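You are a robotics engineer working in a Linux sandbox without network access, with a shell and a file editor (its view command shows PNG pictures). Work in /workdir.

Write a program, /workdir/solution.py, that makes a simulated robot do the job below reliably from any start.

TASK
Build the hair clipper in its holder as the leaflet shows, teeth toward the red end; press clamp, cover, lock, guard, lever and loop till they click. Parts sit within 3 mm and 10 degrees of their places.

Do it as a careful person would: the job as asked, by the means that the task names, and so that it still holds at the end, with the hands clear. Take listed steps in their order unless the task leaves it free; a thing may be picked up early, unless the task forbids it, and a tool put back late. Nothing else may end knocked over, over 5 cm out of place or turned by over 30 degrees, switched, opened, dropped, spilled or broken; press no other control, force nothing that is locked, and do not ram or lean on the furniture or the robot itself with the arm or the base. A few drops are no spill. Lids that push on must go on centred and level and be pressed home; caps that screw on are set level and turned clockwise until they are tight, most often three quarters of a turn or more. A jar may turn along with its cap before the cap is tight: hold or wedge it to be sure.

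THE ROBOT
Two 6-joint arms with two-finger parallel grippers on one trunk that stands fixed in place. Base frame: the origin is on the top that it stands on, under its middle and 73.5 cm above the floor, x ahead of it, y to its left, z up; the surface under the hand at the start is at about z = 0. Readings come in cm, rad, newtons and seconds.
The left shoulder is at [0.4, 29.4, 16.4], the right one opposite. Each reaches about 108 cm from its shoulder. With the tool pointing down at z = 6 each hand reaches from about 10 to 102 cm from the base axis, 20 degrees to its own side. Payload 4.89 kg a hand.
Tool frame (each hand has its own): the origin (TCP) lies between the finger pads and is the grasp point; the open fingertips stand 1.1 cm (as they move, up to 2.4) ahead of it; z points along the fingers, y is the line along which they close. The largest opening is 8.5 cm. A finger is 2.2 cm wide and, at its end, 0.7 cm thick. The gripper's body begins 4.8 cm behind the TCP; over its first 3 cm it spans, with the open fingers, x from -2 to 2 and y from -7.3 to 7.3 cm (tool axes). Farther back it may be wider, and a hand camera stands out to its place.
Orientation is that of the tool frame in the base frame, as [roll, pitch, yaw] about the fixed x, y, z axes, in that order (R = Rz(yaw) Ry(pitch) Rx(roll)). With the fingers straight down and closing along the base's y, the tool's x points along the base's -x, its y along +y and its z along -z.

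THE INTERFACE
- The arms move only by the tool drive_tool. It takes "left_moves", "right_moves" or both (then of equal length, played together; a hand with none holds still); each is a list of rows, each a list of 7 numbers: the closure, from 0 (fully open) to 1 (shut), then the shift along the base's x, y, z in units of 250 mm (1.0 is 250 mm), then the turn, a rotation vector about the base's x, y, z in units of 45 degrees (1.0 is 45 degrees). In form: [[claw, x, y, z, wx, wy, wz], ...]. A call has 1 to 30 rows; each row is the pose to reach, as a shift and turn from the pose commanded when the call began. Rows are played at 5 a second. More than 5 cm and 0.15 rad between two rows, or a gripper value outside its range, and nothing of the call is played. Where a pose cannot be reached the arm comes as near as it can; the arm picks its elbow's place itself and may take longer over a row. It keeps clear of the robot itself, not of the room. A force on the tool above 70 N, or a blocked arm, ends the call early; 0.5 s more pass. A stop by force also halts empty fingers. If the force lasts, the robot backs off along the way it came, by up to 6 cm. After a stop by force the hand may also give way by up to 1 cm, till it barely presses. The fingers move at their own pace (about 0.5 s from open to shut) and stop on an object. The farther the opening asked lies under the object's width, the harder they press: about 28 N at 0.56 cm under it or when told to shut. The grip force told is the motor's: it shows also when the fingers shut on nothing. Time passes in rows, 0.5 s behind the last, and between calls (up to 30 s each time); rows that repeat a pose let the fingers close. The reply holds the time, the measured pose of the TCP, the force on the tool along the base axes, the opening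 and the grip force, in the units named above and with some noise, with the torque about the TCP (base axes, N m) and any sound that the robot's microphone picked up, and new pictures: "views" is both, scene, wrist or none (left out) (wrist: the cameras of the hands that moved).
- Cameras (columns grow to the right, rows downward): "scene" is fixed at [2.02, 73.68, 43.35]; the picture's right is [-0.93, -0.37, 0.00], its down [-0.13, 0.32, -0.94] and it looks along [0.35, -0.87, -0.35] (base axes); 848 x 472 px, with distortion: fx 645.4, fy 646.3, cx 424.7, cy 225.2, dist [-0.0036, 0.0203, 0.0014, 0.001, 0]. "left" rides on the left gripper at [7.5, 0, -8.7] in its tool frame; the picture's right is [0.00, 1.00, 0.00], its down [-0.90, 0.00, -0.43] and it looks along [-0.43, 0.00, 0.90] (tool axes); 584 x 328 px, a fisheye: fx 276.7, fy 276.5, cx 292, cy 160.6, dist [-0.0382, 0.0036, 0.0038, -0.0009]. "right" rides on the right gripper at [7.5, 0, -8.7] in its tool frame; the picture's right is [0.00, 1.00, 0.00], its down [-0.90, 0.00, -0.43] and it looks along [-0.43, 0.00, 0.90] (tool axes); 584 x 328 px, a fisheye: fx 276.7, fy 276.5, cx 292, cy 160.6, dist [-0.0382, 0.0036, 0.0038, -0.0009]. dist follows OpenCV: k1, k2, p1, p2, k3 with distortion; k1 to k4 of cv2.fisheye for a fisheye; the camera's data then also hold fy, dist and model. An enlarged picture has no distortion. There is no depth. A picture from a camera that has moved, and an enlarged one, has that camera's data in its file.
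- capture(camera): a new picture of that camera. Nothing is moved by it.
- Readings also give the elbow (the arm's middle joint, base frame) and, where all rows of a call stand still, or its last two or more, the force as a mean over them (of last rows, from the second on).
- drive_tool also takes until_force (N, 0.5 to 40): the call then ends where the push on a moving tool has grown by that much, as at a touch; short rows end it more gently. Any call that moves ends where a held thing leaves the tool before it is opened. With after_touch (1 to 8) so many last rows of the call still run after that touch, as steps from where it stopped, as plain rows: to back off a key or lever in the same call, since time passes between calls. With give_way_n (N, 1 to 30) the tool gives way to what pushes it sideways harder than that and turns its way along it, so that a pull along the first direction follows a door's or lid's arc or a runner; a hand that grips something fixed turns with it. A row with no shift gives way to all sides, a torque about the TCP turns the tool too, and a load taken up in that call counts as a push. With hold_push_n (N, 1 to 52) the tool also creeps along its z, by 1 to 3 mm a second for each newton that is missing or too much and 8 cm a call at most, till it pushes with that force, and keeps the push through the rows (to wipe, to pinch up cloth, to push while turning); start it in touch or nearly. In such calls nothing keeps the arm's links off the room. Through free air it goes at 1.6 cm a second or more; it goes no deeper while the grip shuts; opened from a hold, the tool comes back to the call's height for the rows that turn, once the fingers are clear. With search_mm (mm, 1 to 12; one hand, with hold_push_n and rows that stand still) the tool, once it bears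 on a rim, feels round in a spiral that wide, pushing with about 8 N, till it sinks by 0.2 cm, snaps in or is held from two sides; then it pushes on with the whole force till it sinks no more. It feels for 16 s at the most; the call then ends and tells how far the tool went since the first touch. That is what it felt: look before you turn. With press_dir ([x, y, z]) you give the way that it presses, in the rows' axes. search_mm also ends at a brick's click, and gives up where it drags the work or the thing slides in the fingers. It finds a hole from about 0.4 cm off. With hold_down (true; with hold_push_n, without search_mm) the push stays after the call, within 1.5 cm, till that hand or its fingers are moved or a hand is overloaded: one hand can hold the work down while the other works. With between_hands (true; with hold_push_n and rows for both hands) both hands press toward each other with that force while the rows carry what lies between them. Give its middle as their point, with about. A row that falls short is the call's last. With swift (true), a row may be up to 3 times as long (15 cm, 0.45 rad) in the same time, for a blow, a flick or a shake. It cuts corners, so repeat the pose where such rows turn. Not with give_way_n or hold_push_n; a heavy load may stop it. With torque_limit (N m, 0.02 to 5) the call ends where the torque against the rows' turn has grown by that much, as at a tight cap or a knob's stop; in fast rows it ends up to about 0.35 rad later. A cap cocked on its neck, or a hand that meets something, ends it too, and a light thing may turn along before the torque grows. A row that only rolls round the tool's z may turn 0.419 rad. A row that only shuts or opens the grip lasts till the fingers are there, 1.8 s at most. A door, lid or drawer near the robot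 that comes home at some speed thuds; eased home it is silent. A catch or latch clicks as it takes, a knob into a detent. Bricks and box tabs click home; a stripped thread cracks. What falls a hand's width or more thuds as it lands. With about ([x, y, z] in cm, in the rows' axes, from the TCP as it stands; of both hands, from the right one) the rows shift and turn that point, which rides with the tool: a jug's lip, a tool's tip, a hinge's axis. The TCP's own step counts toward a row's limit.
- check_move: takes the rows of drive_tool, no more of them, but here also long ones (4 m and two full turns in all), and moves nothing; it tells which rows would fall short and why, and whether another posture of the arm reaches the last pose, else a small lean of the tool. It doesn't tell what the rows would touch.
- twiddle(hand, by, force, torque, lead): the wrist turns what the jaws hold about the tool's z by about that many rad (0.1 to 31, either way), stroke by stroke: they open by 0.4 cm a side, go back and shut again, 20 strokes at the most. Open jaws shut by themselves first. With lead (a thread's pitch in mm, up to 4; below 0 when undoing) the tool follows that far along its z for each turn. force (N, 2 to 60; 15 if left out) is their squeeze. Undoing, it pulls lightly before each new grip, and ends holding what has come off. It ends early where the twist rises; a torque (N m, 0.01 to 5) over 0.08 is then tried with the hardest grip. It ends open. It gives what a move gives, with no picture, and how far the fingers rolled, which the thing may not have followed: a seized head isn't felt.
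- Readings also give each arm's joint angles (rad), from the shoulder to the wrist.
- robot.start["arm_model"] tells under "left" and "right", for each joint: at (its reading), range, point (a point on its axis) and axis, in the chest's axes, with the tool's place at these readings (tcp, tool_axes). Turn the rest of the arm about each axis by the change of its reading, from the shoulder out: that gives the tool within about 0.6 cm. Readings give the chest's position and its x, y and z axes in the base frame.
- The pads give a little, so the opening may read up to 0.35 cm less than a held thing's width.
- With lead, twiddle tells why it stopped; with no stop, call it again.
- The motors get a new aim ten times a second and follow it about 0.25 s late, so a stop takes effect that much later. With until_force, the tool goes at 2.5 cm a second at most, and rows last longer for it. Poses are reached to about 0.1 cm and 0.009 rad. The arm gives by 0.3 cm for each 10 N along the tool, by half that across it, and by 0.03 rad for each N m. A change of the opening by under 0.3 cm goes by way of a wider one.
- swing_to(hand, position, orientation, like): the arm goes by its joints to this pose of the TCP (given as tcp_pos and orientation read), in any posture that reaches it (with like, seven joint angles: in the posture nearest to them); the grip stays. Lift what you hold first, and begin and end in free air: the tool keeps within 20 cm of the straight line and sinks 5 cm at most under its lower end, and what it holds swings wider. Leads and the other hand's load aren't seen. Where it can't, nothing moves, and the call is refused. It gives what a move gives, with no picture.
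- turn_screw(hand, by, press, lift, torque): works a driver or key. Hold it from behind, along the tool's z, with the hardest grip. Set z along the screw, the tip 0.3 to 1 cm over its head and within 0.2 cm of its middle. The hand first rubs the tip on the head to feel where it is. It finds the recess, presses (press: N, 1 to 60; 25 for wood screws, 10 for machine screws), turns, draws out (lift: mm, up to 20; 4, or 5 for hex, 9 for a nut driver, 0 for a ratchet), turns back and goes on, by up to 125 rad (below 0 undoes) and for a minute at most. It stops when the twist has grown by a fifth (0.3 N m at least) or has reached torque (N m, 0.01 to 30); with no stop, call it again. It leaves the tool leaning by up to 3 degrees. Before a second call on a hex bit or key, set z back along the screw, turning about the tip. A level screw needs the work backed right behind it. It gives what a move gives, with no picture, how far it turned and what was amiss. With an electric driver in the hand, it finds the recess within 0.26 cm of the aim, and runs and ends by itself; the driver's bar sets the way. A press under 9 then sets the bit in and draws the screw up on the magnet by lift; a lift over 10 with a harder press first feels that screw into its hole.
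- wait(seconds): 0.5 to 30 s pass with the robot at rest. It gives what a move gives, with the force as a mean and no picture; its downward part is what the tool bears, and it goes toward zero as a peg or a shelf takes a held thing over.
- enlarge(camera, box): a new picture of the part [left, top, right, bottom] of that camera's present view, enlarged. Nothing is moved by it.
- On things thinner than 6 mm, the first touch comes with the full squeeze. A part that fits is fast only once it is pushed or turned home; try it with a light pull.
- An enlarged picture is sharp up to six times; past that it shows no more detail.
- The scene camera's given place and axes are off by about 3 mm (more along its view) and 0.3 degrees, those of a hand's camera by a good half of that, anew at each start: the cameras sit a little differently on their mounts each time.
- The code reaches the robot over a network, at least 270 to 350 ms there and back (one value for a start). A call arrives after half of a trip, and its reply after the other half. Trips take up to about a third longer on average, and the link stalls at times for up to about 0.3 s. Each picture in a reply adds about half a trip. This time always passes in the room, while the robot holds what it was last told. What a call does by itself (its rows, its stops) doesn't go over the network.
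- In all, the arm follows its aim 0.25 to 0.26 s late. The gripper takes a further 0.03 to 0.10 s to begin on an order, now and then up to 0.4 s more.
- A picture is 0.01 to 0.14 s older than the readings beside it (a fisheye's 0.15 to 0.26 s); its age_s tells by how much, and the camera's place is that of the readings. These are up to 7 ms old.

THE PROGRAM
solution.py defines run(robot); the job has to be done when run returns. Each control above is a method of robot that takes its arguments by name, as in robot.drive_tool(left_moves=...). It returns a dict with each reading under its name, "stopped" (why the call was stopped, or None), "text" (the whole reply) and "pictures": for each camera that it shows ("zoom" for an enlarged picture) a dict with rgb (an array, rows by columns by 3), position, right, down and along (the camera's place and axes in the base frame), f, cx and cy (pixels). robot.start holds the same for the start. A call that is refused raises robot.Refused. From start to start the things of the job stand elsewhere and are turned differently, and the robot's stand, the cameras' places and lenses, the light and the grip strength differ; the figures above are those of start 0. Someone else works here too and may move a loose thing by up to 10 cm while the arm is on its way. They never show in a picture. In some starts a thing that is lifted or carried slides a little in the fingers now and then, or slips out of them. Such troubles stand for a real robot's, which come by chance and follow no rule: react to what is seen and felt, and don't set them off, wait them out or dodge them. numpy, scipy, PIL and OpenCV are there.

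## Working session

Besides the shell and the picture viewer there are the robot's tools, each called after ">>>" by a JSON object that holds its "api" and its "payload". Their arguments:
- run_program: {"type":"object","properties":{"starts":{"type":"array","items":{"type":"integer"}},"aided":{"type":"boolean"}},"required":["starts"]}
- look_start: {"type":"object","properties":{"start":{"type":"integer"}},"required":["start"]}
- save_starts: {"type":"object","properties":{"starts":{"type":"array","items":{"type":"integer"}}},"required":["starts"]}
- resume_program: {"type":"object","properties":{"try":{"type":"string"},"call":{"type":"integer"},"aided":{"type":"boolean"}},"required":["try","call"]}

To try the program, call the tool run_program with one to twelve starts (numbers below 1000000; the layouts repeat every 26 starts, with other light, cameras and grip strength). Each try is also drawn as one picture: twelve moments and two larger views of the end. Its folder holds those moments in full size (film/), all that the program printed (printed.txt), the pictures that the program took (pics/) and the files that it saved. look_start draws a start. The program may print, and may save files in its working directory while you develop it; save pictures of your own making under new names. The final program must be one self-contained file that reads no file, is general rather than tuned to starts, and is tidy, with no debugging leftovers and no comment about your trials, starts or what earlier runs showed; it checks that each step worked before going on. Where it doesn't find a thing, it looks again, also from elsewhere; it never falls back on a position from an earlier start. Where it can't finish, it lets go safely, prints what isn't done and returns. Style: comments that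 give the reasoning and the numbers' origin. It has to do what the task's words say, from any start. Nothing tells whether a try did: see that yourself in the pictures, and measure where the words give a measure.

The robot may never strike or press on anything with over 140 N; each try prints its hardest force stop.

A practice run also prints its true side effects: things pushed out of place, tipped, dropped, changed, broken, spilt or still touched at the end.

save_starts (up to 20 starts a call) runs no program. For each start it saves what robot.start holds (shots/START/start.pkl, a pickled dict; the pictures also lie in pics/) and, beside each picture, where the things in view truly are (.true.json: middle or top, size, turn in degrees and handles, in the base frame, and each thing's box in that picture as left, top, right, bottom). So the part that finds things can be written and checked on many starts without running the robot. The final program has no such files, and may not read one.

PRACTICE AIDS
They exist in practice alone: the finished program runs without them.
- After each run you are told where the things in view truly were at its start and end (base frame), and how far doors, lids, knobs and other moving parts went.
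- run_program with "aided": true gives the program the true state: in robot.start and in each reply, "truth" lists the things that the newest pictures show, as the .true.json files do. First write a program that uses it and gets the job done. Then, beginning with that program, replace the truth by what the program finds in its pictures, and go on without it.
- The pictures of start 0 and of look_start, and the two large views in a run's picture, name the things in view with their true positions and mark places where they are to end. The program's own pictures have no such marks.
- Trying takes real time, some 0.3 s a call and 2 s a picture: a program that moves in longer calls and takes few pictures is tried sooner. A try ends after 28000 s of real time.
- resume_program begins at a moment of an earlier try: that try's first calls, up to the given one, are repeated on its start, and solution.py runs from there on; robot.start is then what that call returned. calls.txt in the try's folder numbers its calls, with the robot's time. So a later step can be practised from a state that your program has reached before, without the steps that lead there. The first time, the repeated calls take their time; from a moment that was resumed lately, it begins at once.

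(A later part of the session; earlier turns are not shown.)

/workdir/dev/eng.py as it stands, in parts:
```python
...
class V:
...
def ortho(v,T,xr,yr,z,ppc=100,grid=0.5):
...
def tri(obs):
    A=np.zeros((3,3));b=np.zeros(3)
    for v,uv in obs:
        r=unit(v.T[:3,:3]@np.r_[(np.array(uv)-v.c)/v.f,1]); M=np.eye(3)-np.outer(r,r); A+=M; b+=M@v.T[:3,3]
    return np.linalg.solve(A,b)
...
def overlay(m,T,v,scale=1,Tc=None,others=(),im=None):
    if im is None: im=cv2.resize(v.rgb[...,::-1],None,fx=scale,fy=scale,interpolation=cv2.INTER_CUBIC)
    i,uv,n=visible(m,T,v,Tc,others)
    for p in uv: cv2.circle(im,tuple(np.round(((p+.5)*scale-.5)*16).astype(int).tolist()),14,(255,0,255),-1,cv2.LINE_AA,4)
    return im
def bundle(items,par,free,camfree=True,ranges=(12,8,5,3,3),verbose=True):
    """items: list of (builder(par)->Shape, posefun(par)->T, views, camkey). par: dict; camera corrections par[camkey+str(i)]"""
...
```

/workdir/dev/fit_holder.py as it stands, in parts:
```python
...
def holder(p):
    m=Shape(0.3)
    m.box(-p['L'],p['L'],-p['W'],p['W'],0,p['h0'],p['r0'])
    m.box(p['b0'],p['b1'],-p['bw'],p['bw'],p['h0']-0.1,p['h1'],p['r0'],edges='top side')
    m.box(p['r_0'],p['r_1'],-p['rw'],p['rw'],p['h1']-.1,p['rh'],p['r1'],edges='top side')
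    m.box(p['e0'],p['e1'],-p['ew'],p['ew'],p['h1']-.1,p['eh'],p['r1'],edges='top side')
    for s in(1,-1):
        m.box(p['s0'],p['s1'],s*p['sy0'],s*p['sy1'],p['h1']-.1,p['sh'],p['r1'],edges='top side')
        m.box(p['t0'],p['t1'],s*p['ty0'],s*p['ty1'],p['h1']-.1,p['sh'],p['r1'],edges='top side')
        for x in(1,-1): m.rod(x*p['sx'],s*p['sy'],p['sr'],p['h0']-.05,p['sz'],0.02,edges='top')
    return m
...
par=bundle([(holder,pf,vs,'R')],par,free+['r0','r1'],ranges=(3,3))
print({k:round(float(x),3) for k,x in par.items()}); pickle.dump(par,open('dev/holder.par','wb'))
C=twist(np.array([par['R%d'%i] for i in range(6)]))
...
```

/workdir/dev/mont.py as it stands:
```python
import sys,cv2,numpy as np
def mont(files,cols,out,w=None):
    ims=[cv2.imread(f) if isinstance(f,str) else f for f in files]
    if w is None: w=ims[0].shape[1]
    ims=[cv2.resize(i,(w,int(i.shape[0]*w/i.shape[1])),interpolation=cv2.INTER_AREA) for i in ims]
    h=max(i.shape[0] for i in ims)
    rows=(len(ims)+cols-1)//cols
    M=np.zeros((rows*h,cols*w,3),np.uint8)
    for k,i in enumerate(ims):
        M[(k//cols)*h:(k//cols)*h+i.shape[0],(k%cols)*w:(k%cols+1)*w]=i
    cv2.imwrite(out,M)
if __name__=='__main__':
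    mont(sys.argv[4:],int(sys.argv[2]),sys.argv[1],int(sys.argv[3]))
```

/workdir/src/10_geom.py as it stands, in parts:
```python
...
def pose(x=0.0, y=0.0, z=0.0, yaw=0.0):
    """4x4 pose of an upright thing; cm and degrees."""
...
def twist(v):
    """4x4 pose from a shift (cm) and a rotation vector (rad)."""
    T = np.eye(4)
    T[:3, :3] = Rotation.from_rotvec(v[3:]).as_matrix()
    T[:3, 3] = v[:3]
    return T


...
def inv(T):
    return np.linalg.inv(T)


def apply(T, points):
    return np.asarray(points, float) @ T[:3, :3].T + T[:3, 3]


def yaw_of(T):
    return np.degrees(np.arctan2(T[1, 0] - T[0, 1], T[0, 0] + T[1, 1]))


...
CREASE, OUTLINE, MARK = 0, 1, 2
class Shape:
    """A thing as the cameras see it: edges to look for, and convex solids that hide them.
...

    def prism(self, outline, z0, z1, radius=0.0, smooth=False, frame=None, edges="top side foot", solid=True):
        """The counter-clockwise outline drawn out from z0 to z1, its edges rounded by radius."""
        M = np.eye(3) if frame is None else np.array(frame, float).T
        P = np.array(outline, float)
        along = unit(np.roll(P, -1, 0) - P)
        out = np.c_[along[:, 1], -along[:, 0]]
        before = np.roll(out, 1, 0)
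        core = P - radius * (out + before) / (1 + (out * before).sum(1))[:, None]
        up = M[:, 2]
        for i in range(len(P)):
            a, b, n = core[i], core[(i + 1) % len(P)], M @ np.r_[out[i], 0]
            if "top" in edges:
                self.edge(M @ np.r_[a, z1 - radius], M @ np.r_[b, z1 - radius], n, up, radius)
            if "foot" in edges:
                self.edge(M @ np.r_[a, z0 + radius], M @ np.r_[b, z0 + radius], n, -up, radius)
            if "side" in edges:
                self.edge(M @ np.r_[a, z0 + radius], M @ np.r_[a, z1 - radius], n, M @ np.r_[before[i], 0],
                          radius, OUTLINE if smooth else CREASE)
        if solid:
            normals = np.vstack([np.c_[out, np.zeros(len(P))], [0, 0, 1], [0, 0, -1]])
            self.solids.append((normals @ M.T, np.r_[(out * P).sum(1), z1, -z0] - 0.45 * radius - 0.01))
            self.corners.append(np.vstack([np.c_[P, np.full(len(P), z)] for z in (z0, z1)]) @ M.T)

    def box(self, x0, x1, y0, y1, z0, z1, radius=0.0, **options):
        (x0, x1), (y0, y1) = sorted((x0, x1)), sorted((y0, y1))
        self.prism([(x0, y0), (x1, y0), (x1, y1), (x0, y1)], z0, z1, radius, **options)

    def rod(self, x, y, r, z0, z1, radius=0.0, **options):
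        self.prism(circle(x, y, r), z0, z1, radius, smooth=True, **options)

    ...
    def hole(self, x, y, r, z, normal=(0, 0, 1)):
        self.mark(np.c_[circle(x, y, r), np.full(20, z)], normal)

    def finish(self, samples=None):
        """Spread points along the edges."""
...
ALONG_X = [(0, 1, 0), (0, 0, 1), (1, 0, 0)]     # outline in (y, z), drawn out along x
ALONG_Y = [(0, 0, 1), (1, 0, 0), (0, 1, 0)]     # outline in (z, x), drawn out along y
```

View /workdir/v/a.png

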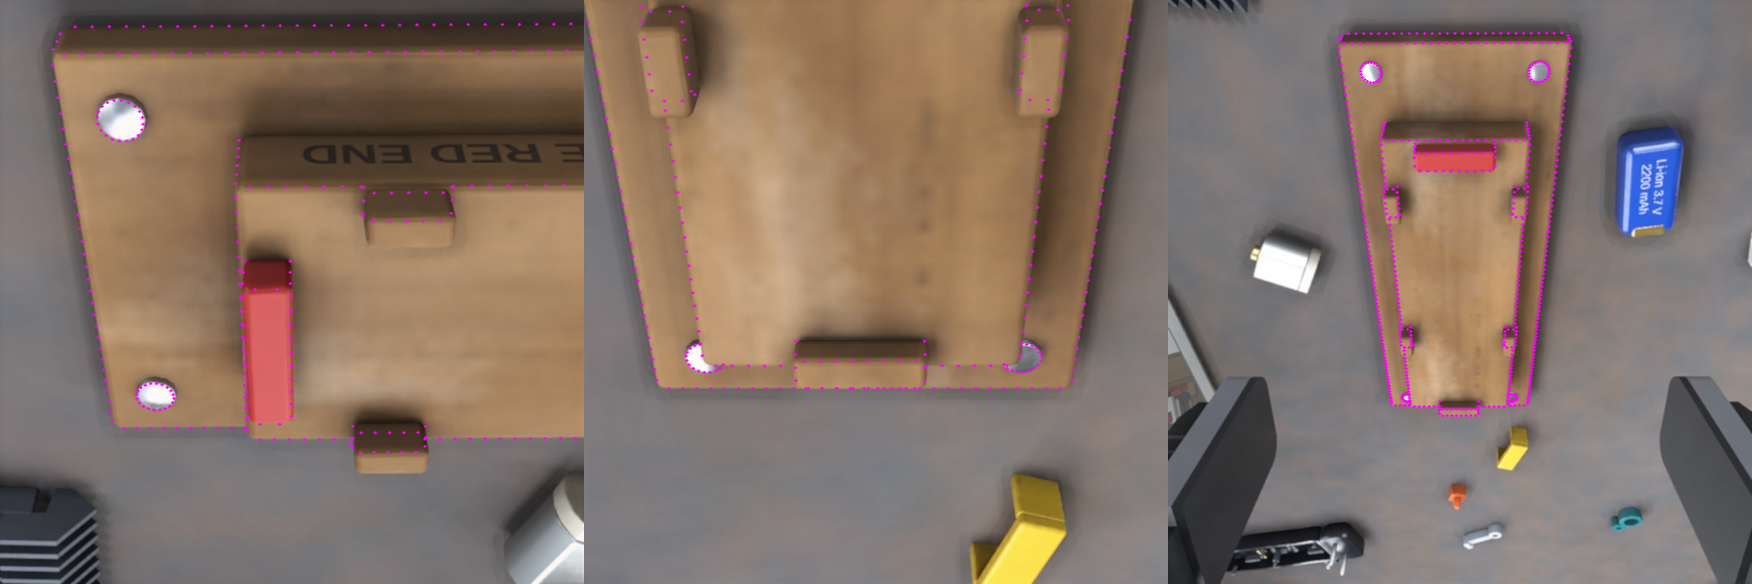

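```bash
cd /workdir; python3 - <<'E'
import sys;sys.path.insert(0,'dev')
from eng import *
a=np.arctan2(0.4293,0.9031)
X=np.eye(4); X[:3,:3]=np.array([[0,1,0],[-np.cos(a),0,-np.sin(a)],[-np.sin(a),0,np.cos(a)]]).T; X[:3,3]=7.5,0,-8.7
for h in('right','left'):
    A=[];bp=[];br=[]
    for f in sorted(glob.glob('runs/007_start0/*.pkl')):
        v=V(f); d=v.p['readings']
        if v.p['hand']!=h: continue
        Tt=np.eye(4); Tt[:3,:3]=Rotation.from_euler('xyz',d[h+'_orientation']).as_matrix(); Tt[:3,3]=d[h+'_tcp_pos']
        N=Tt@X; A.append(np.c_[np.eye(3),Tt[:3,:3]]); bp.append(v.G[:3,3]-N[:3,3]); br.append(Rotation.from_matrix(v.G[:3,:3]@N[:3,:3].T).as_rotvec())
    A=np.vstack(A)
    for b in(np.concatenate(bp),np.concatenate(br)*1000):
        x=np.linalg.lstsq(A,b,rcond=None)[0]; print(h,'base',x[:3],'tool',x[3:],'res',(b-A@x).reshape(-1,3).std(0))
E
```

```text
right base [ 0.017 -0.163 -0.001] tool [ 0.007 -0.    -0.036] res [0.013 0.017 0.015]
right base [-0.175  0.947 -0.553] tool [ 0.078 -0.906 -0.574] res [0.623 0.556 0.543]
left base [ 0.08   0.022 -0.004] tool [ 0.006  0.001 -0.025] res [0.023 0.014 0.014]
left base [-0.308  1.047 -0.821] tool [-0.141 -1.153 -0.671] res [0.731 0.552 0.783]
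```

```bash
cd /workdir; cat >> dev/eng.py <<'E'
import json
BIAS={'right':np.array([.017,-.163,0]),'left':np.array([.08,.022,0])}
def load(pat,C=None):
    vs=[]
    for f in sorted(glob.glob(pat)):
        v=V(f); v.G[:3,3]-=BIAS[v.p['hand']]; v.T=v.G@(np.eye(4) if C is None else C)
        if v.f>300: vs.append(v)
    return vs
TR={t['name']:t for t in json.load(open('/workdir/shots/0/pics/000_scene.true.json'))['things']}
def tpose(n): t=TR[n]; return pose(t['centre'][0],t['centre'][1],t['foot_top_z'][0],t['yaw'])
E
python3 - <<'E'
import sys;sys.path.insert(0,'dev')
from eng import *
C=twist(np.array([-.076,-.012,.078,-.002,-.004,.002]))
I=[]
for n,z,f in(('drive block',.9,'top'),('battery pack',1.9,'top'),('circuit board',.2,'top'),('gold comb plate',.25,'top'),('steel comb plate',.3,'-135'),('clipper motor',.9,'top'),('grey guard comb',1.2,'top'),('plate lock',1,'135'),('switch slider',1.1,'top'),('hanging loop',.9,'top'),('taper lever',.8,'top'),('motor clamp',1.6,'top')):
    v=load('runs/006_start0/%s_%s.pkl'%(n.replace(' ','-'),f),C if TR[n]['centre'][1]<0 else None)[0]
    I.append(ortho(v,tpose(n),(-2.8,2.8),(-2.8,2.8),z,85))
mont(I,4,'v/a.png')
E
```

```text
Traceback (most recent call last):
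  File "<stdin>", line 6, in <module>
  File "/workdir/dev/eng.py", line 93, in load
    v=V(f); v.G[:3,3]-=BIAS[v.p['hand']]; v.T=v.G@(np.eye(4) if C is None else C)
                            ~~~^^^^^^^^
KeyError: 'hand'
```

View /workdir/v/a.png

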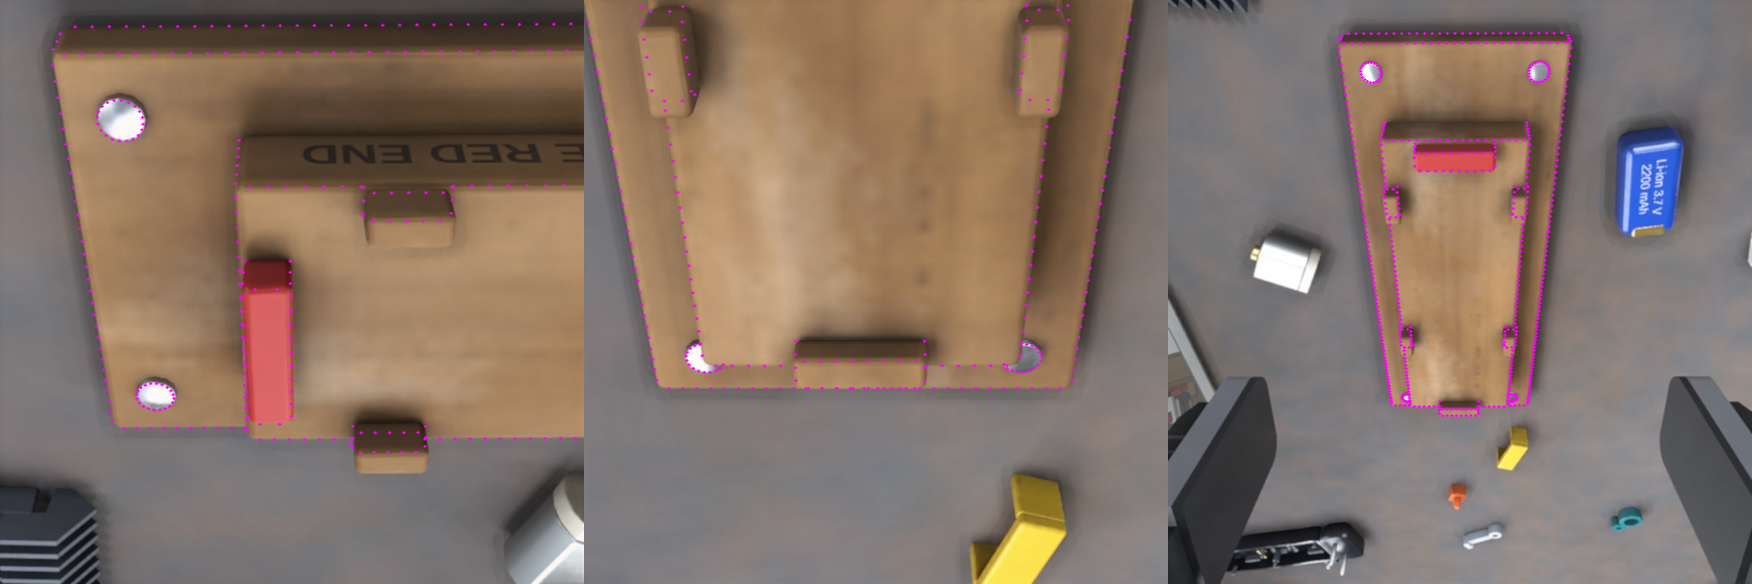

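```bash
cd /workdir; sed -i "s/v=V(f); v.G\[:3,3\]-=BIAS\[v.p\['hand'\]\]/v=V(f); v.G[:3,3]-=BIAS[v.p.get('hand') or ('left' if any(k in f for k in('clamp','slider','loop','lever')) else 'right')]/" dev/eng.py
python3 - <<'E' || rm v/a.png
import sys;sys.path.insert(0,'dev')
from eng import *
C=twist(np.array([-.076,-.012,.078,-.002,-.004,.002]))
I=[]
for n,z,f in(('drive block',.9,'top'),('battery pack',1.9,'top'),('circuit board',.2,'top'),('gold comb plate',.25,'top'),('steel comb plate',.3,'-135'),('clipper motor',.9,'top'),('grey guard comb',1.2,'top'),('plate lock',1,'135'),('switch slider',1.1,'top'),('hanging loop',.9,'top'),('taper lever',.8,'top'),('motor clamp',1.6,'top')):
    v=load('runs/006_start0/%s_%s.pkl'%(n.replace(' ','-'),f),C if TR[n]['centre'][1]<0 else None)[0]
    I.append(ortho(v,tpose(n),(-2.8,2.8),(-2.8,2.8),z,85))
mont(I,4,'v/a.png')
E
```

```text
(no output)
```

View /workdir/v/a.png

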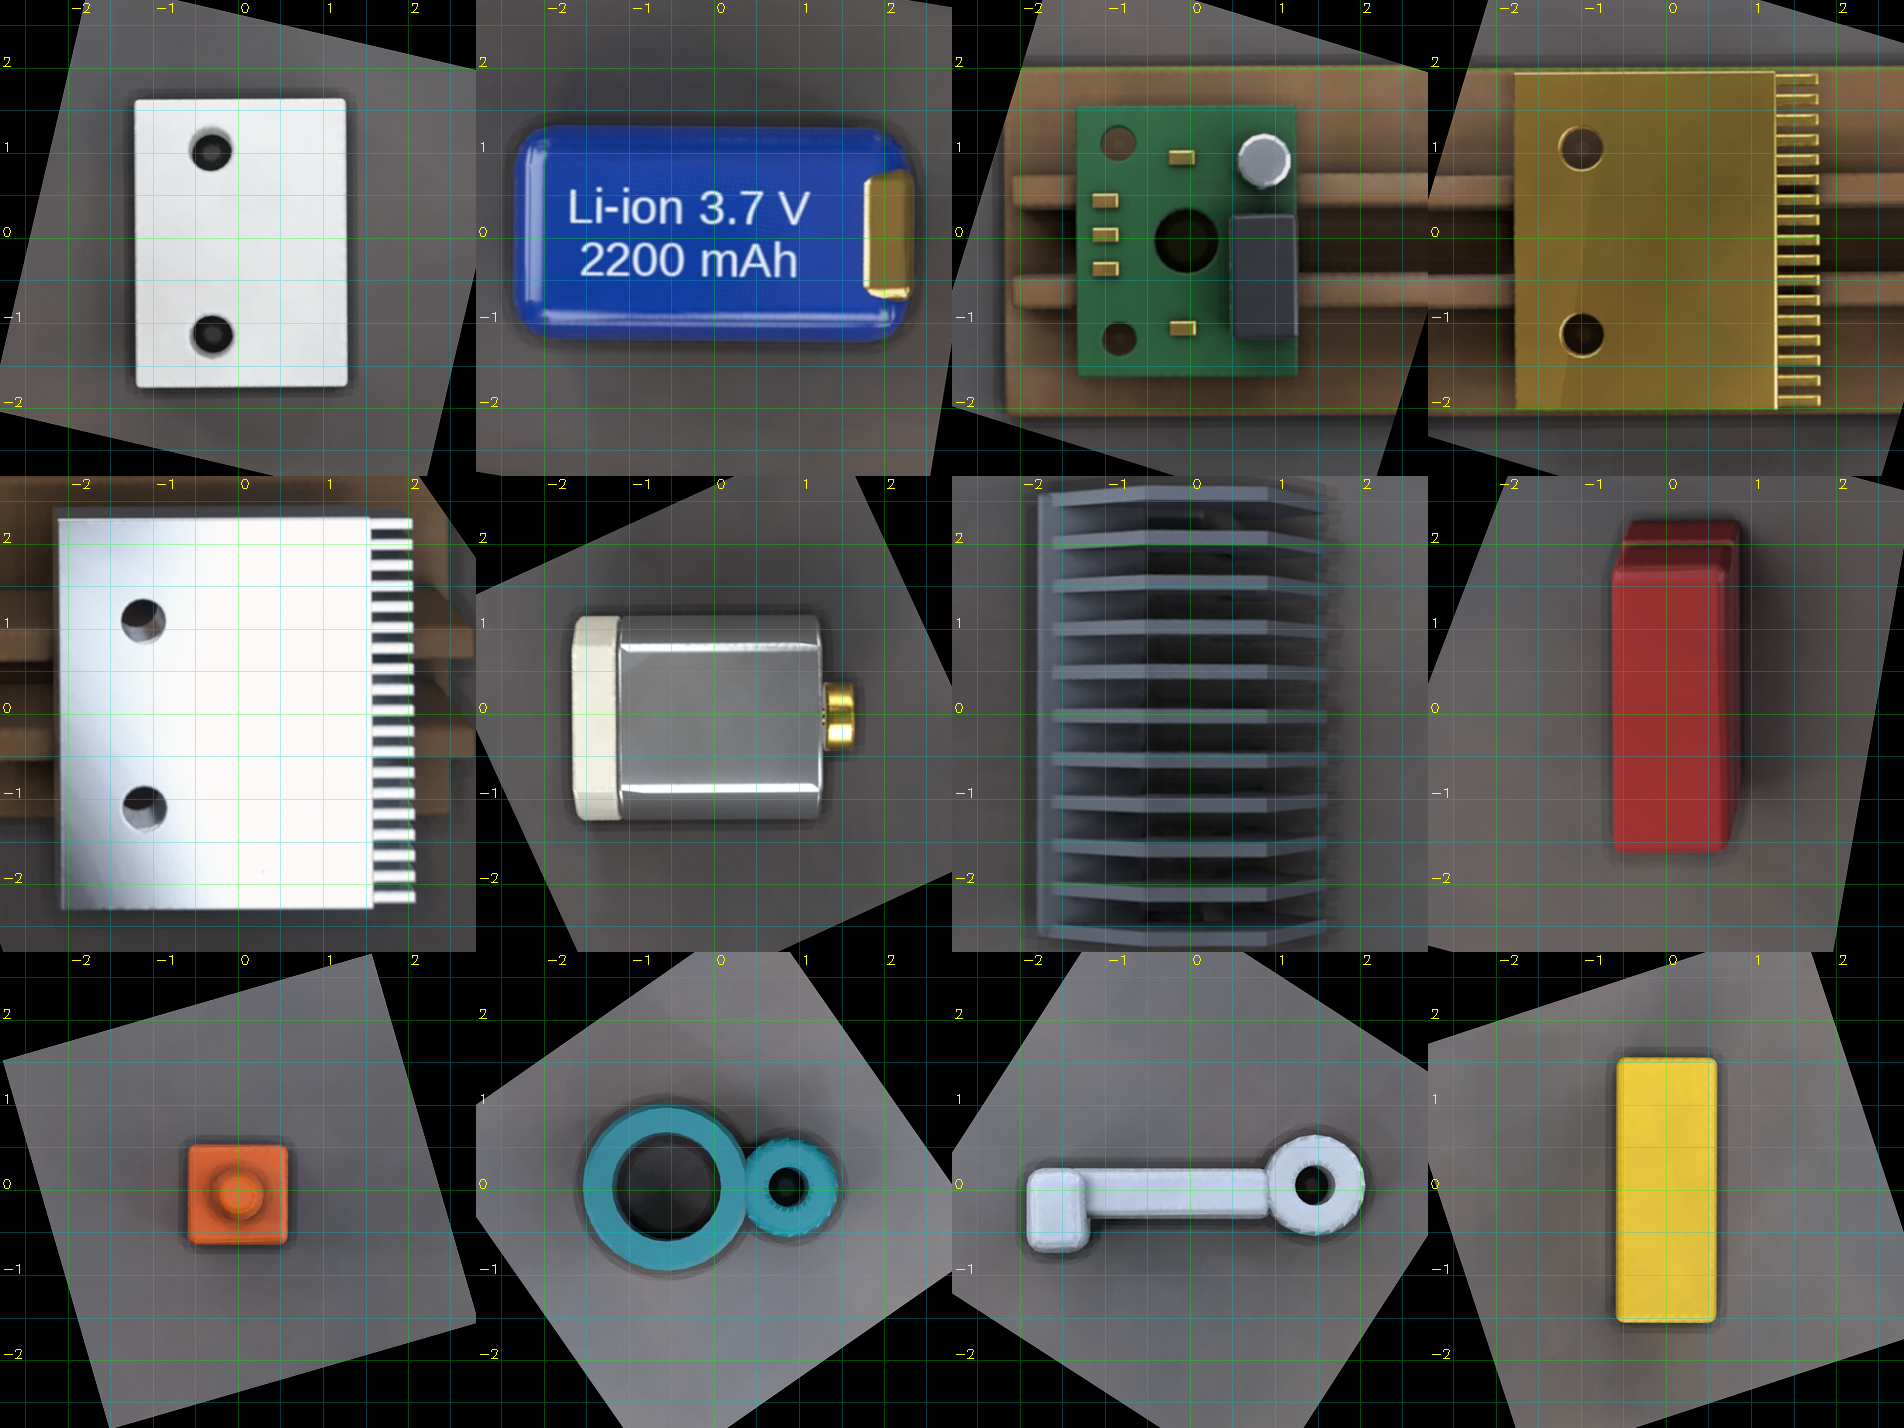

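```bash
cd /workdir; cat > dev/fit_parts.py <<'E'
import sys;sys.path.insert(0,'dev')
from eng import *
def block(p):
    m=Shape(.12); m.box(p['x0'],p['x1'],-p['w'],p['w'],0,p['h'],.02)
    for s in(1,-1): m.hole(0,s*p['hy'],p['hr'],p['h'])
    return m
def plate(p):
    m=Shape(.12); m.box(p['x0'],p['x1'],-p['w'],p['w'],0,p['h'],.01)
    for s in(1,-1): m.hole(0,s*p['hy'],p['hr'],p['h'])
    return m
def board(p):
    m=Shape(.12); m.box(p['x0'],p['x1'],-p['w'],p['w'],0,p['h'],.01)
    m.hole(0,0,p['cr'],p['h'])
    for s in(1,-1): m.hole(p['hx'],s*p['hy'],p['hr'],p['h'])
    m.box(p['a0'],p['a1'],p['b0'],p['b1'],p['h'],p['ah'],.02)
    m.rod(p['kx'],p['ky'],p['kr'],p['h'],p['kh'],.03,edges='top side')
    for x,y in((p['px'],0),(p['px'],p['py']),(p['px'],-p['py']),(p['qx'],p['qy']),(p['qx'],-p['qy'])): m.box(x-.15,x+.15,y-.08,y+.08,p['h'],p['ph'],edges='top')
    return m
def battery(p):
    m=Shape(.12); m.box(-p['l'],p['l'],-p['w'],p['w'],0,p['h'],p['r']); 
    m.edges=[np.r_[e[:-1],OUTLINE] for e in m.edges]
    m.box(p['c0'],p['c1'],-p['cw'],p['cw'],p['cz'],p['ch'],.05)
    return m
def motor(p):
    m=Shape(.12); h=p['h']
    def o(g): return [(p['a']+g,-g),(p['b']+g,p['e']),(p['w']+g,h/2),(p['b']+g,h-p['e']),(p['a']+g,h+g),(-p['a']-g,h+g),(-p['b']-g,h-p['e']),(-p['w']-g,h/2),(-p['b']-g,p['e']),(-p['a']-g,-g)]
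    m.prism(o(0),p['c'],p['l'],.02,frame=ALONG_X,smooth=True)
    m.prism(o(0),-p['l'],p['c'],.02,frame=ALONG_X,smooth=True,edges='side foot')
    m.rod(p['sy'],p['sz'],p['sr'],p['s0'],p['s1'],.02,frame=ALONG_X)
    return m
def lock(p):
    m=Shape(.12); m.box(-p['l'],p['l'],-p['w'],p['w'],0,p['h'],p['r']); return m
def slider(p):
    m=Shape(.08); m.box(-p['l'],p['l'],-p['w'],p['w'],0,p['h'],p['r']); m.rod(0,0,p['kr'],p['h']-.1,p['kh'],p['kk'],edges='top side'); return m
def clamp(p):
    m=Shape(.1); m.box(-p['l'],p['l'],-p['w'],p['w'],p['t'],p['h'],p['r'])
    for s in(1,-1): m.box(-p['l'],p['l'],s*p['wi'],s*p['w'],0,p['t']+.05,p['r'],edges='side foot')
    return m
def loop(p):
    m=Shape(.1); m.rod(0,0,p['a'],0,p['h'],p['r']); m.hole(0,0,p['hr'],p['h']); m.rod(p['c'],0,p['b'],0,p['h2'],p['r']); m.hole(p['c'],0,p['br'],p['h2']); return m
def lever(p):
    m=Shape(.1); m.rod(0,0,p['a'],0,p['h'],p['r']); m.hole(0,0,p['hr'],p['h'])
    m.box(p['k0']+.1,-.4,-p['w'],p['w'],0,p['h2'],p['r']); m.box(p['k0'],p['k1'],p['y0'],p['y1'],0,p['kh'],p['r2']); return m
def guard(p):
    m=Shape(.2)
    m.box(p['x0'],p['x1'],-p['w'],p['w'],p['z0'],p['z1'],.03)
    for k in range(-5,6):
        y=k*p['d']; m.prism([(p['z1']-.05,p['a0']),(p['nz0'],p['nx0']),(p['nz'],p['nx']),(p['h'],p['c']),(p['h'],p['b']),(p['az'],p['a0'])],y-p['t'],y+p['t'],.0,frame=ALONG_Y,edges='top foot')
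    for s in(1,-1): m.box(p['x0'],p['k1'],s*p['ky'],s*p['w'],0,p['z0']+.03,.03,edges='side foot')
    return m
P={'drive block':(block,(-.33,0),dict(x0=-.9,x1=1.6,w=1.7,h=.9,hy=1.08,hr=.25)),
'gold comb plate':(plate,(-1.02,0),dict(x0=-.8,x1=2.3,w=2,h=.25,hy=1.1,hr=.25)),
'steel comb plate':(plate,(-1.1,0),dict(x0=-1,x1=2.7,w=2.3,h=.3,hy=1.1,hr=.25)),
'circuit board':(board,(-.1,0),dict(x0=-1.3,x1=1.3,w=1.6,h=.16,cr=.37,hx=-.8,hy=1.15,hr=.21,a0=.55,a1=1.25,b0=-1.1,b1=.3,ah=1.05,kx=.85,ky=.95,kr=.3,kh=1.0,px=-.95,py=.4,qx=-.05,qy=1,ph=.2)),
'battery pack':(battery,(0,0),dict(l=2.35,w=1.3,h=1.9,r=.35,c0=1.85,c1=2.4,cw=.75,cz=.5,ch=1.93)),
'clipper motor':(motor,(-.2,0),dict(a=.8,b=1.1,e=.4,w=1.2,h=1.8,l=1.45,c=-.9,sy=0,sz=.9,sr=.4,s0=1.5,s1=1.8)),
'plate lock':(lock,(0,0),dict(l=.7,w=1.7,h=1,r=.08)),
'grey guard comb':(guard,(0,0),dict(x0=-1.75,x1=.2,w=2.62,z0=.5,z1=.8,d=.51,t=.08,a0=-1.6,az=.9,b=-.5,c=.9,h=1.7,nx=1.75,nz=.3,nx0=.9,nz0=.1,k1=0,ky=2.35)),
'switch slider':(slider,(0,0),dict(l=.6,w=.6,h=1.05,r=.06,kr=.28,kh=1.8,kk=.12)),
'motor clamp':(clamp,(0,0),dict(l=.6,w=1.58,h=1.6,t=1.3,wi=1.28,r=.06)),
'hanging loop':(loop,(.9,0),dict(a=.6,h=.8,hr=.23,c=-1.42,b=.97,h2=.9,br=.63,r=.05)),
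'taper lever':(lever,(1.4,.08),dict(a=.6,h=.8,hr=.23,w=.3,h2=.7,k0=-3.38,k1=-2.65,y0=-.78,y1=.2,kh=1.1,r=.06,r2=.12))}
if __name__=='__main__':
    CR=pickle.load(open('dev/holder.par','rb')); cam={'R%d'%i:CR['R%d'%i] for i in range(6)}
    if len(sys.argv)>1 and sys.argv[1]=='cam2': cam=pickle.load(open('dev/cam.par','rb'))
    I=[];OUT={}
    for n,(b,o,p0) in P.items():
        vs=load('runs/006_start0/%s_*.pkl'%n.replace(' ','-')); T0=tpose(n)@pose(*o); ck='R' if T0[1,3]<0 else 'L'
        par=dict(p0,X=T0[0,3],Y=T0[1,3],Z=T0[2,3],A=yaw_of(T0),**cam); pf=lambda p:pose(p['X'],p['Y'],p['Z'],p['A'])
        cf=[ck+'0',ck+'1'] if ck=='L' and 'L0' not in cam else []
        par=bundle([(b,pf,vs,ck)],par,['X','Y','A']+cf,ranges=(20,12),verbose=False)
        par=bundle([(b,pf,vs,ck)],par,['X','Y','A']+cf+list(p0)+(['Z'] if T0[2,3]>1 else []),ranges=(12,8,5,4),verbose=False)
        m=b(par).finish(); T=pf(par); OUT[n]=par
        print(n,' '.join('%s=%.3f'%(k,par[k]) for k in list(p0)+cf+['Z']),'| centre-truth',(apply(T,m.middle)-TR[n]['centre']).round(2),'yaw %.2f'%(par['A']-TR[n]['yaw']))
        C=twist(np.array([par.get(ck+str(i),0) for i in range(6)])); I.append(overlay(m,T,vs[0],1,vs[0].G@C))
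    pickle.dump(OUT,open('dev/parts.par','wb')); mont(I,4,'v/a.png',480)
E
time python3 dev/fit_parts.py
```

```text
drive block x0=-0.898 x1=1.594 w=1.689 h=0.888 hy=1.101 hr=0.258 Z=0.000 | centre-truth [-0.04 -0.03 -0.06] yaw 0.36
gold comb plate x0=-0.790 x1=2.277 w=2.001 h=0.008 hy=1.100 hr=0.252 Z=1.634 | centre-truth [-0.11  0.24  0.14] yaw 0.48
steel comb plate x0=-0.985 x1=2.680 w=2.319 h=0.001 hy=1.100 hr=0.261 Z=1.731 | centre-truth [-0.07  0.26  0.13] yaw 0.42
circuit board x0=-1.293 x1=1.296 w=1.596 h=0.006 cr=0.381 hx=-0.798 hy=1.151 hr=0.206 a0=0.507 a1=1.241 b0=-1.082 b1=0.286 ah=0.905 kx=0.884 ky=0.902 kr=0.300 kh=0.810 px=-0.950 py=0.322 qx=-0.052 qy=1.020 ph=0.082 Z=1.559 | centre-truth [-0.04  0.03  0.01] yaw 0.36
battery pack l=2.389 w=1.306 h=1.940 r=0.574 c0=1.787 c1=2.384 cw=0.736 cz=0.432 ch=1.865 Z=0.000 | centre-truth [-0.06 -0.03 -0.03] yaw -0.38
clipper motor a=0.792 b=1.121 e=0.436 w=1.187 h=1.796 l=1.385 c=-0.910 sy=0.025 sz=0.857 sr=0.400 s0=1.488 s1=1.794 Z=0.000 | centre-truth [-0.01 -0.01 -0.  ] yaw 0.41
plate lock l=0.700 w=1.702 h=0.945 r=0.104 Z=0.000 | centre-truth [-0.04 -0.02 -0.03] yaw 0.53
grey guard comb x0=-1.783 x1=0.210 w=2.607 z0=0.623 z1=0.872 d=0.510 t=0.077 a0=-1.579 az=1.164 b=-0.632 c=0.804 h=1.673 nx=1.707 nz=0.446 nx0=1.114 nz0=0.086 k1=0.108 ky=2.293 Z=0.000 | centre-truth [ 0.03  0.04 -0.06] yaw 0.03
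switch slider l=0.600 w=0.594 h=0.970 r=0.100 kr=0.298 kh=1.832 kk=0.303 L0=0.033 L1=-0.002 Z=0.000 | centre-truth [-0.04  0.06  0.02] yaw -0.25
motor clamp l=0.593 w=1.575 h=1.634 t=1.254 wi=1.258 r=0.089 L0=0.034 L1=0.013 Z=0.000 | centre-truth [0.02 0.04 0.02] yaw -0.14
hanging loop a=0.582 h=0.892 hr=0.234 c=-1.435 b=0.989 h2=0.875 br=0.640 r=0.082 L0=0.039 L1=0.011 Z=0.000 | centre-truth [-0.05  0.04 -0.05] yaw 0.15
taper lever a=0.587 h=0.854 hr=0.235 w=0.296 h2=0.825 k0=-3.411 k1=-2.695 y0=-0.674 y1=0.323 kh=1.043 r=0.063 r2=0.214 L0=0.037 L1=-0.007 Z=0.000 | centre-truth [-0.07  0.05 -0.08] yaw 2.19
real	0m28.076s
user	0m43.581s
sys	0m0.159s
```

View /workdir/v/a.png

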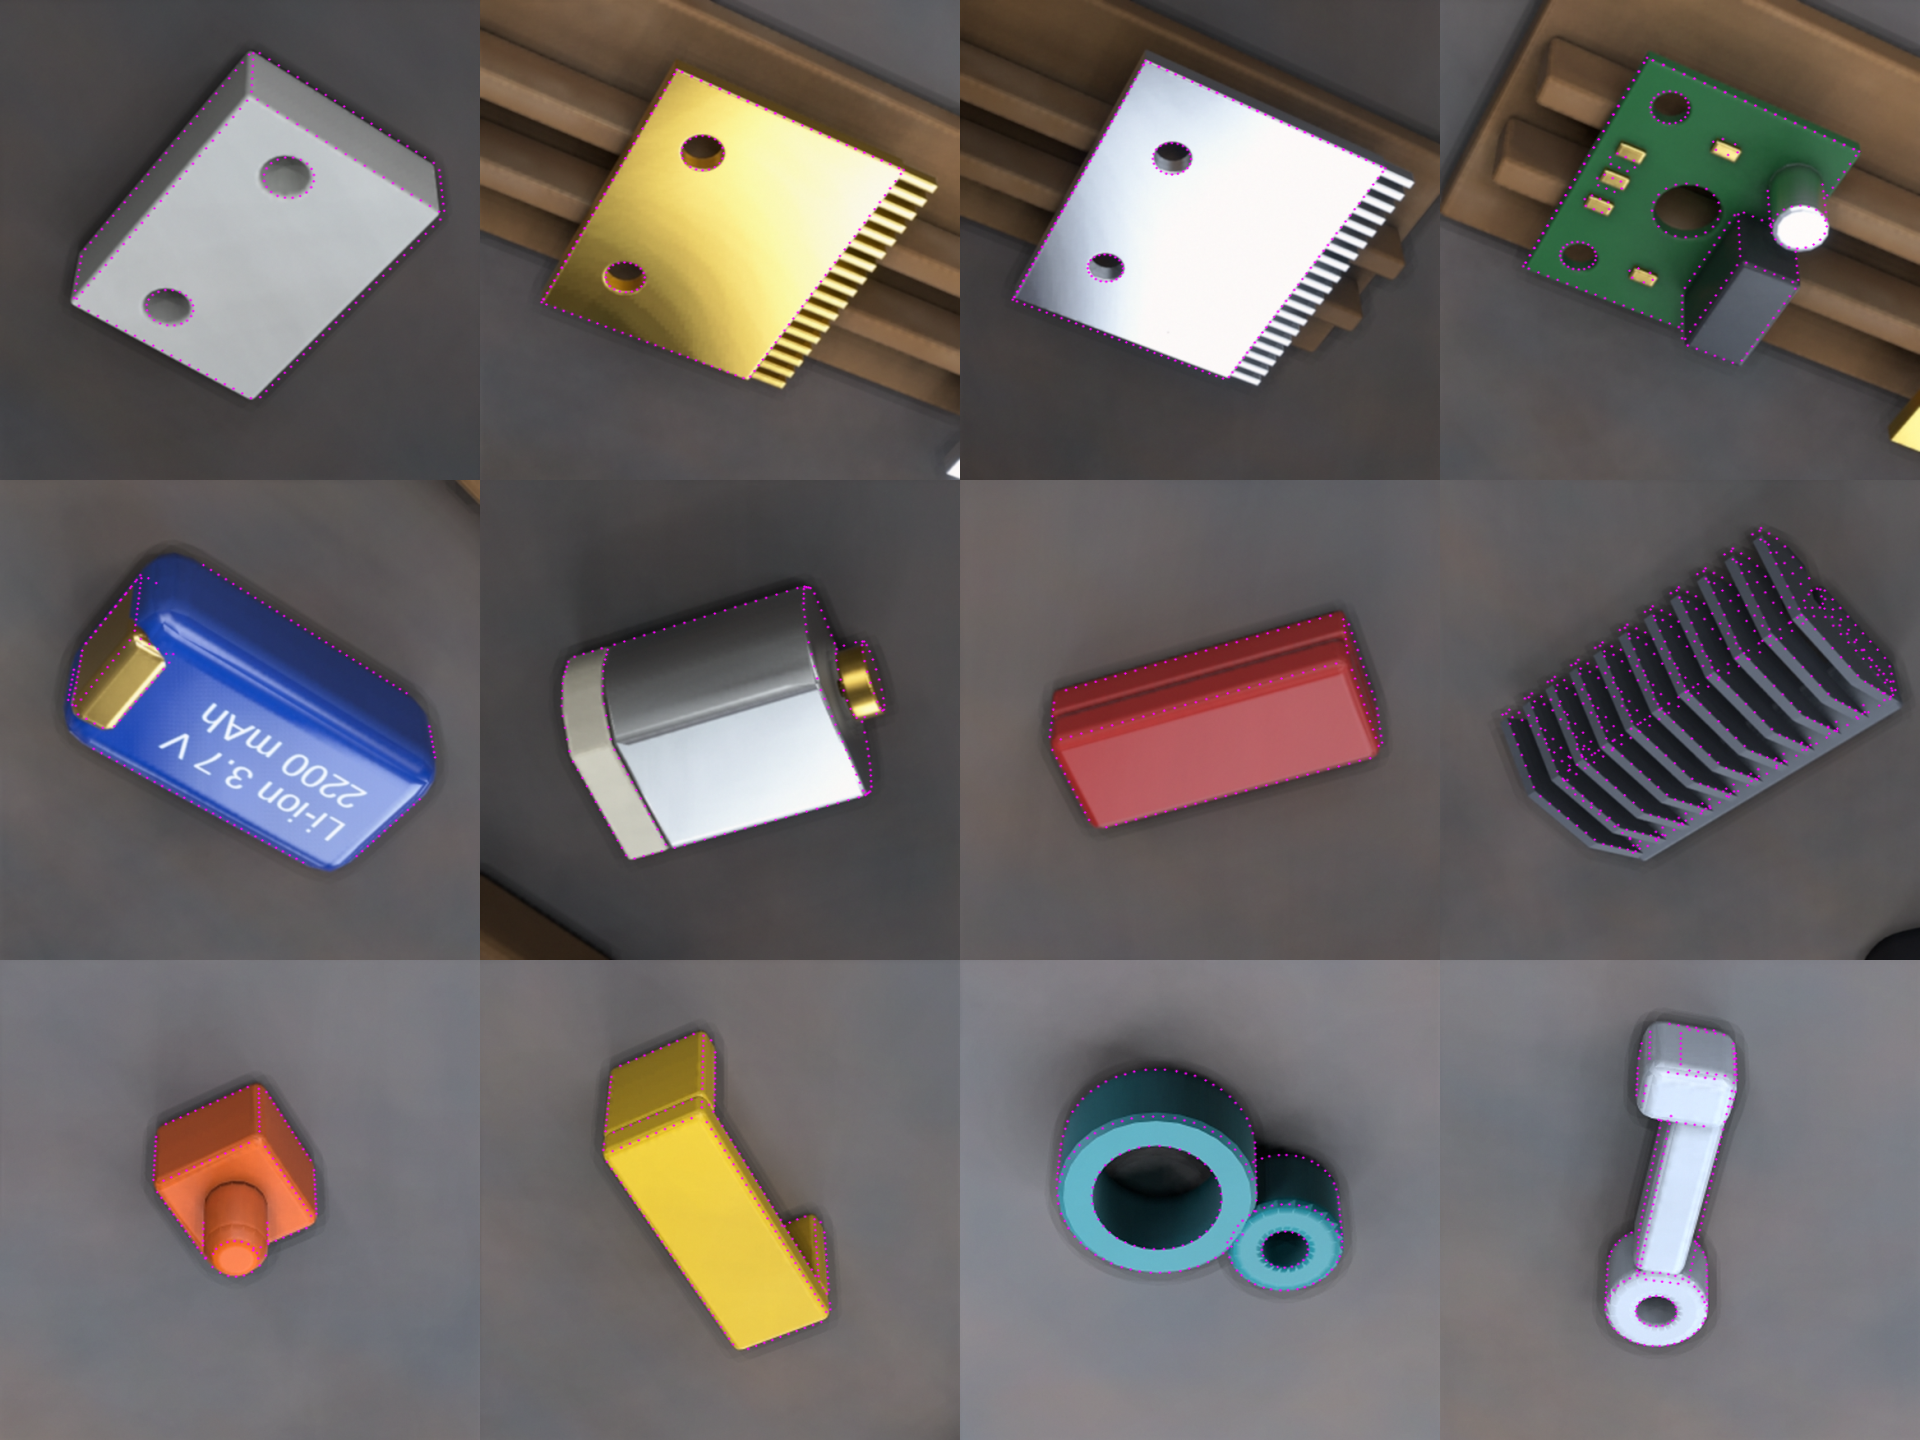

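```bash
cd /workdir; python3 - <<'E' || rm v/a.png
import sys;sys.path.insert(0,'dev')
from eng import *
C=twist(np.array([.036,0,0,0,0,0])); T=tpose('open clipper shell')@pose(0,.7)
I=[]
for k,(a,b) in enumerate(((-9,-4),(-4,0),(0,4.4),(4.4,9))):
    v=load('runs/007_start0/shell%d_16_0.pkl'%k,C)[0]; I.append(ortho(v,T,(a,b),(-3.9,2.6),0.7,100))
J=[]
for k,(a,b) in enumerate(((-9,-4),(-4,0),(0,4.4),(4.4,9))):
    v=load('runs/007_start0/shell%d_16_0.pkl'%k,C)[0]; J.append(ortho(v,T,(a,b),(-3.9,2.6),1.3,100))
cv2.imwrite('v/a.png',np.vstack([np.hstack(I),np.hstack(J)]))
# triangulate features between top and side views (pixel coords read from the 480-px montage)
s=584/480
def t(k,a,b):
    v1=load('runs/007_start0/shell%d_16_0.pkl'%k,C)[0]; v2=load('runs/007_start0/shell%d_106_38.pkl'%k,C)[0]
    return apply(inv(T),tri([(v1,((a[0]-480*k)*s,a[1]*s)),(v2,((b[0]-480*k)*s,(b[1]-480)*s))]))
print('tail pin',t(0,(188,382),(92,712)),'tail tab',t(0,(237,419),(52,718)),'tail rib',t(0,(236,255),(222,714)),'cover tab',t(0,(304,160),(315,806)))
print('post',t(1,(745,108),(846,784)),'gold',t(1,(721,178),(781,729)),'batt rib',t(1,(768,357),(603,757)),'slid side',t(1,(718,82),(875,705)),'slid end',t(1,(700,117),(842,690)))
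print('motor rib',t(2,(1248,176),(1264,754)),'rib',t(2,(1204,227),(1212,714)),'lever pin',t(2,(1365,62),(1358,871)),'tab',t(2,(1402,116),(1313,866)))
print('pin',t(3,(1712,158),(1759,850)),'front rib',t(3,(1716,286),(1635,742)),'ctab',t(3,(1752,286),(1637,813)),'rim',t(3,(1780,262),(1660,818)),'head',t(3,(1786,160),(1765,820)))
E
```

```text
tail pin [-7.993  0.011  1.761] tail tab [-8.66  -0.666  1.029] tail rib [-6.218 -0.659  0.947] cover tab [-4.874 -1.627  1.878]
post [-0.158 -1.077  1.976] gold [-1.068 -0.741  1.147] batt rib [-3.695 -1.421  0.96 ] slid side [ 0.367 -0.698  0.635] slid end [-0.146 -0.428  0.623]
motor rib [ 2.931 -1.372  0.951] rib [ 2.168 -0.729  0.802] lever pin [ 4.422 -2.963  1.835] tab [ 3.789 -3.613  1.066]
pin [ 7.057 -1.09   3.302] front rib [ 5.325 -1.22   0.84 ] ctab [ 5.371 -1.689  1.904] rim [ 5.698 -2.11   1.553] head [ 7.217 -2.198  1.507]
```

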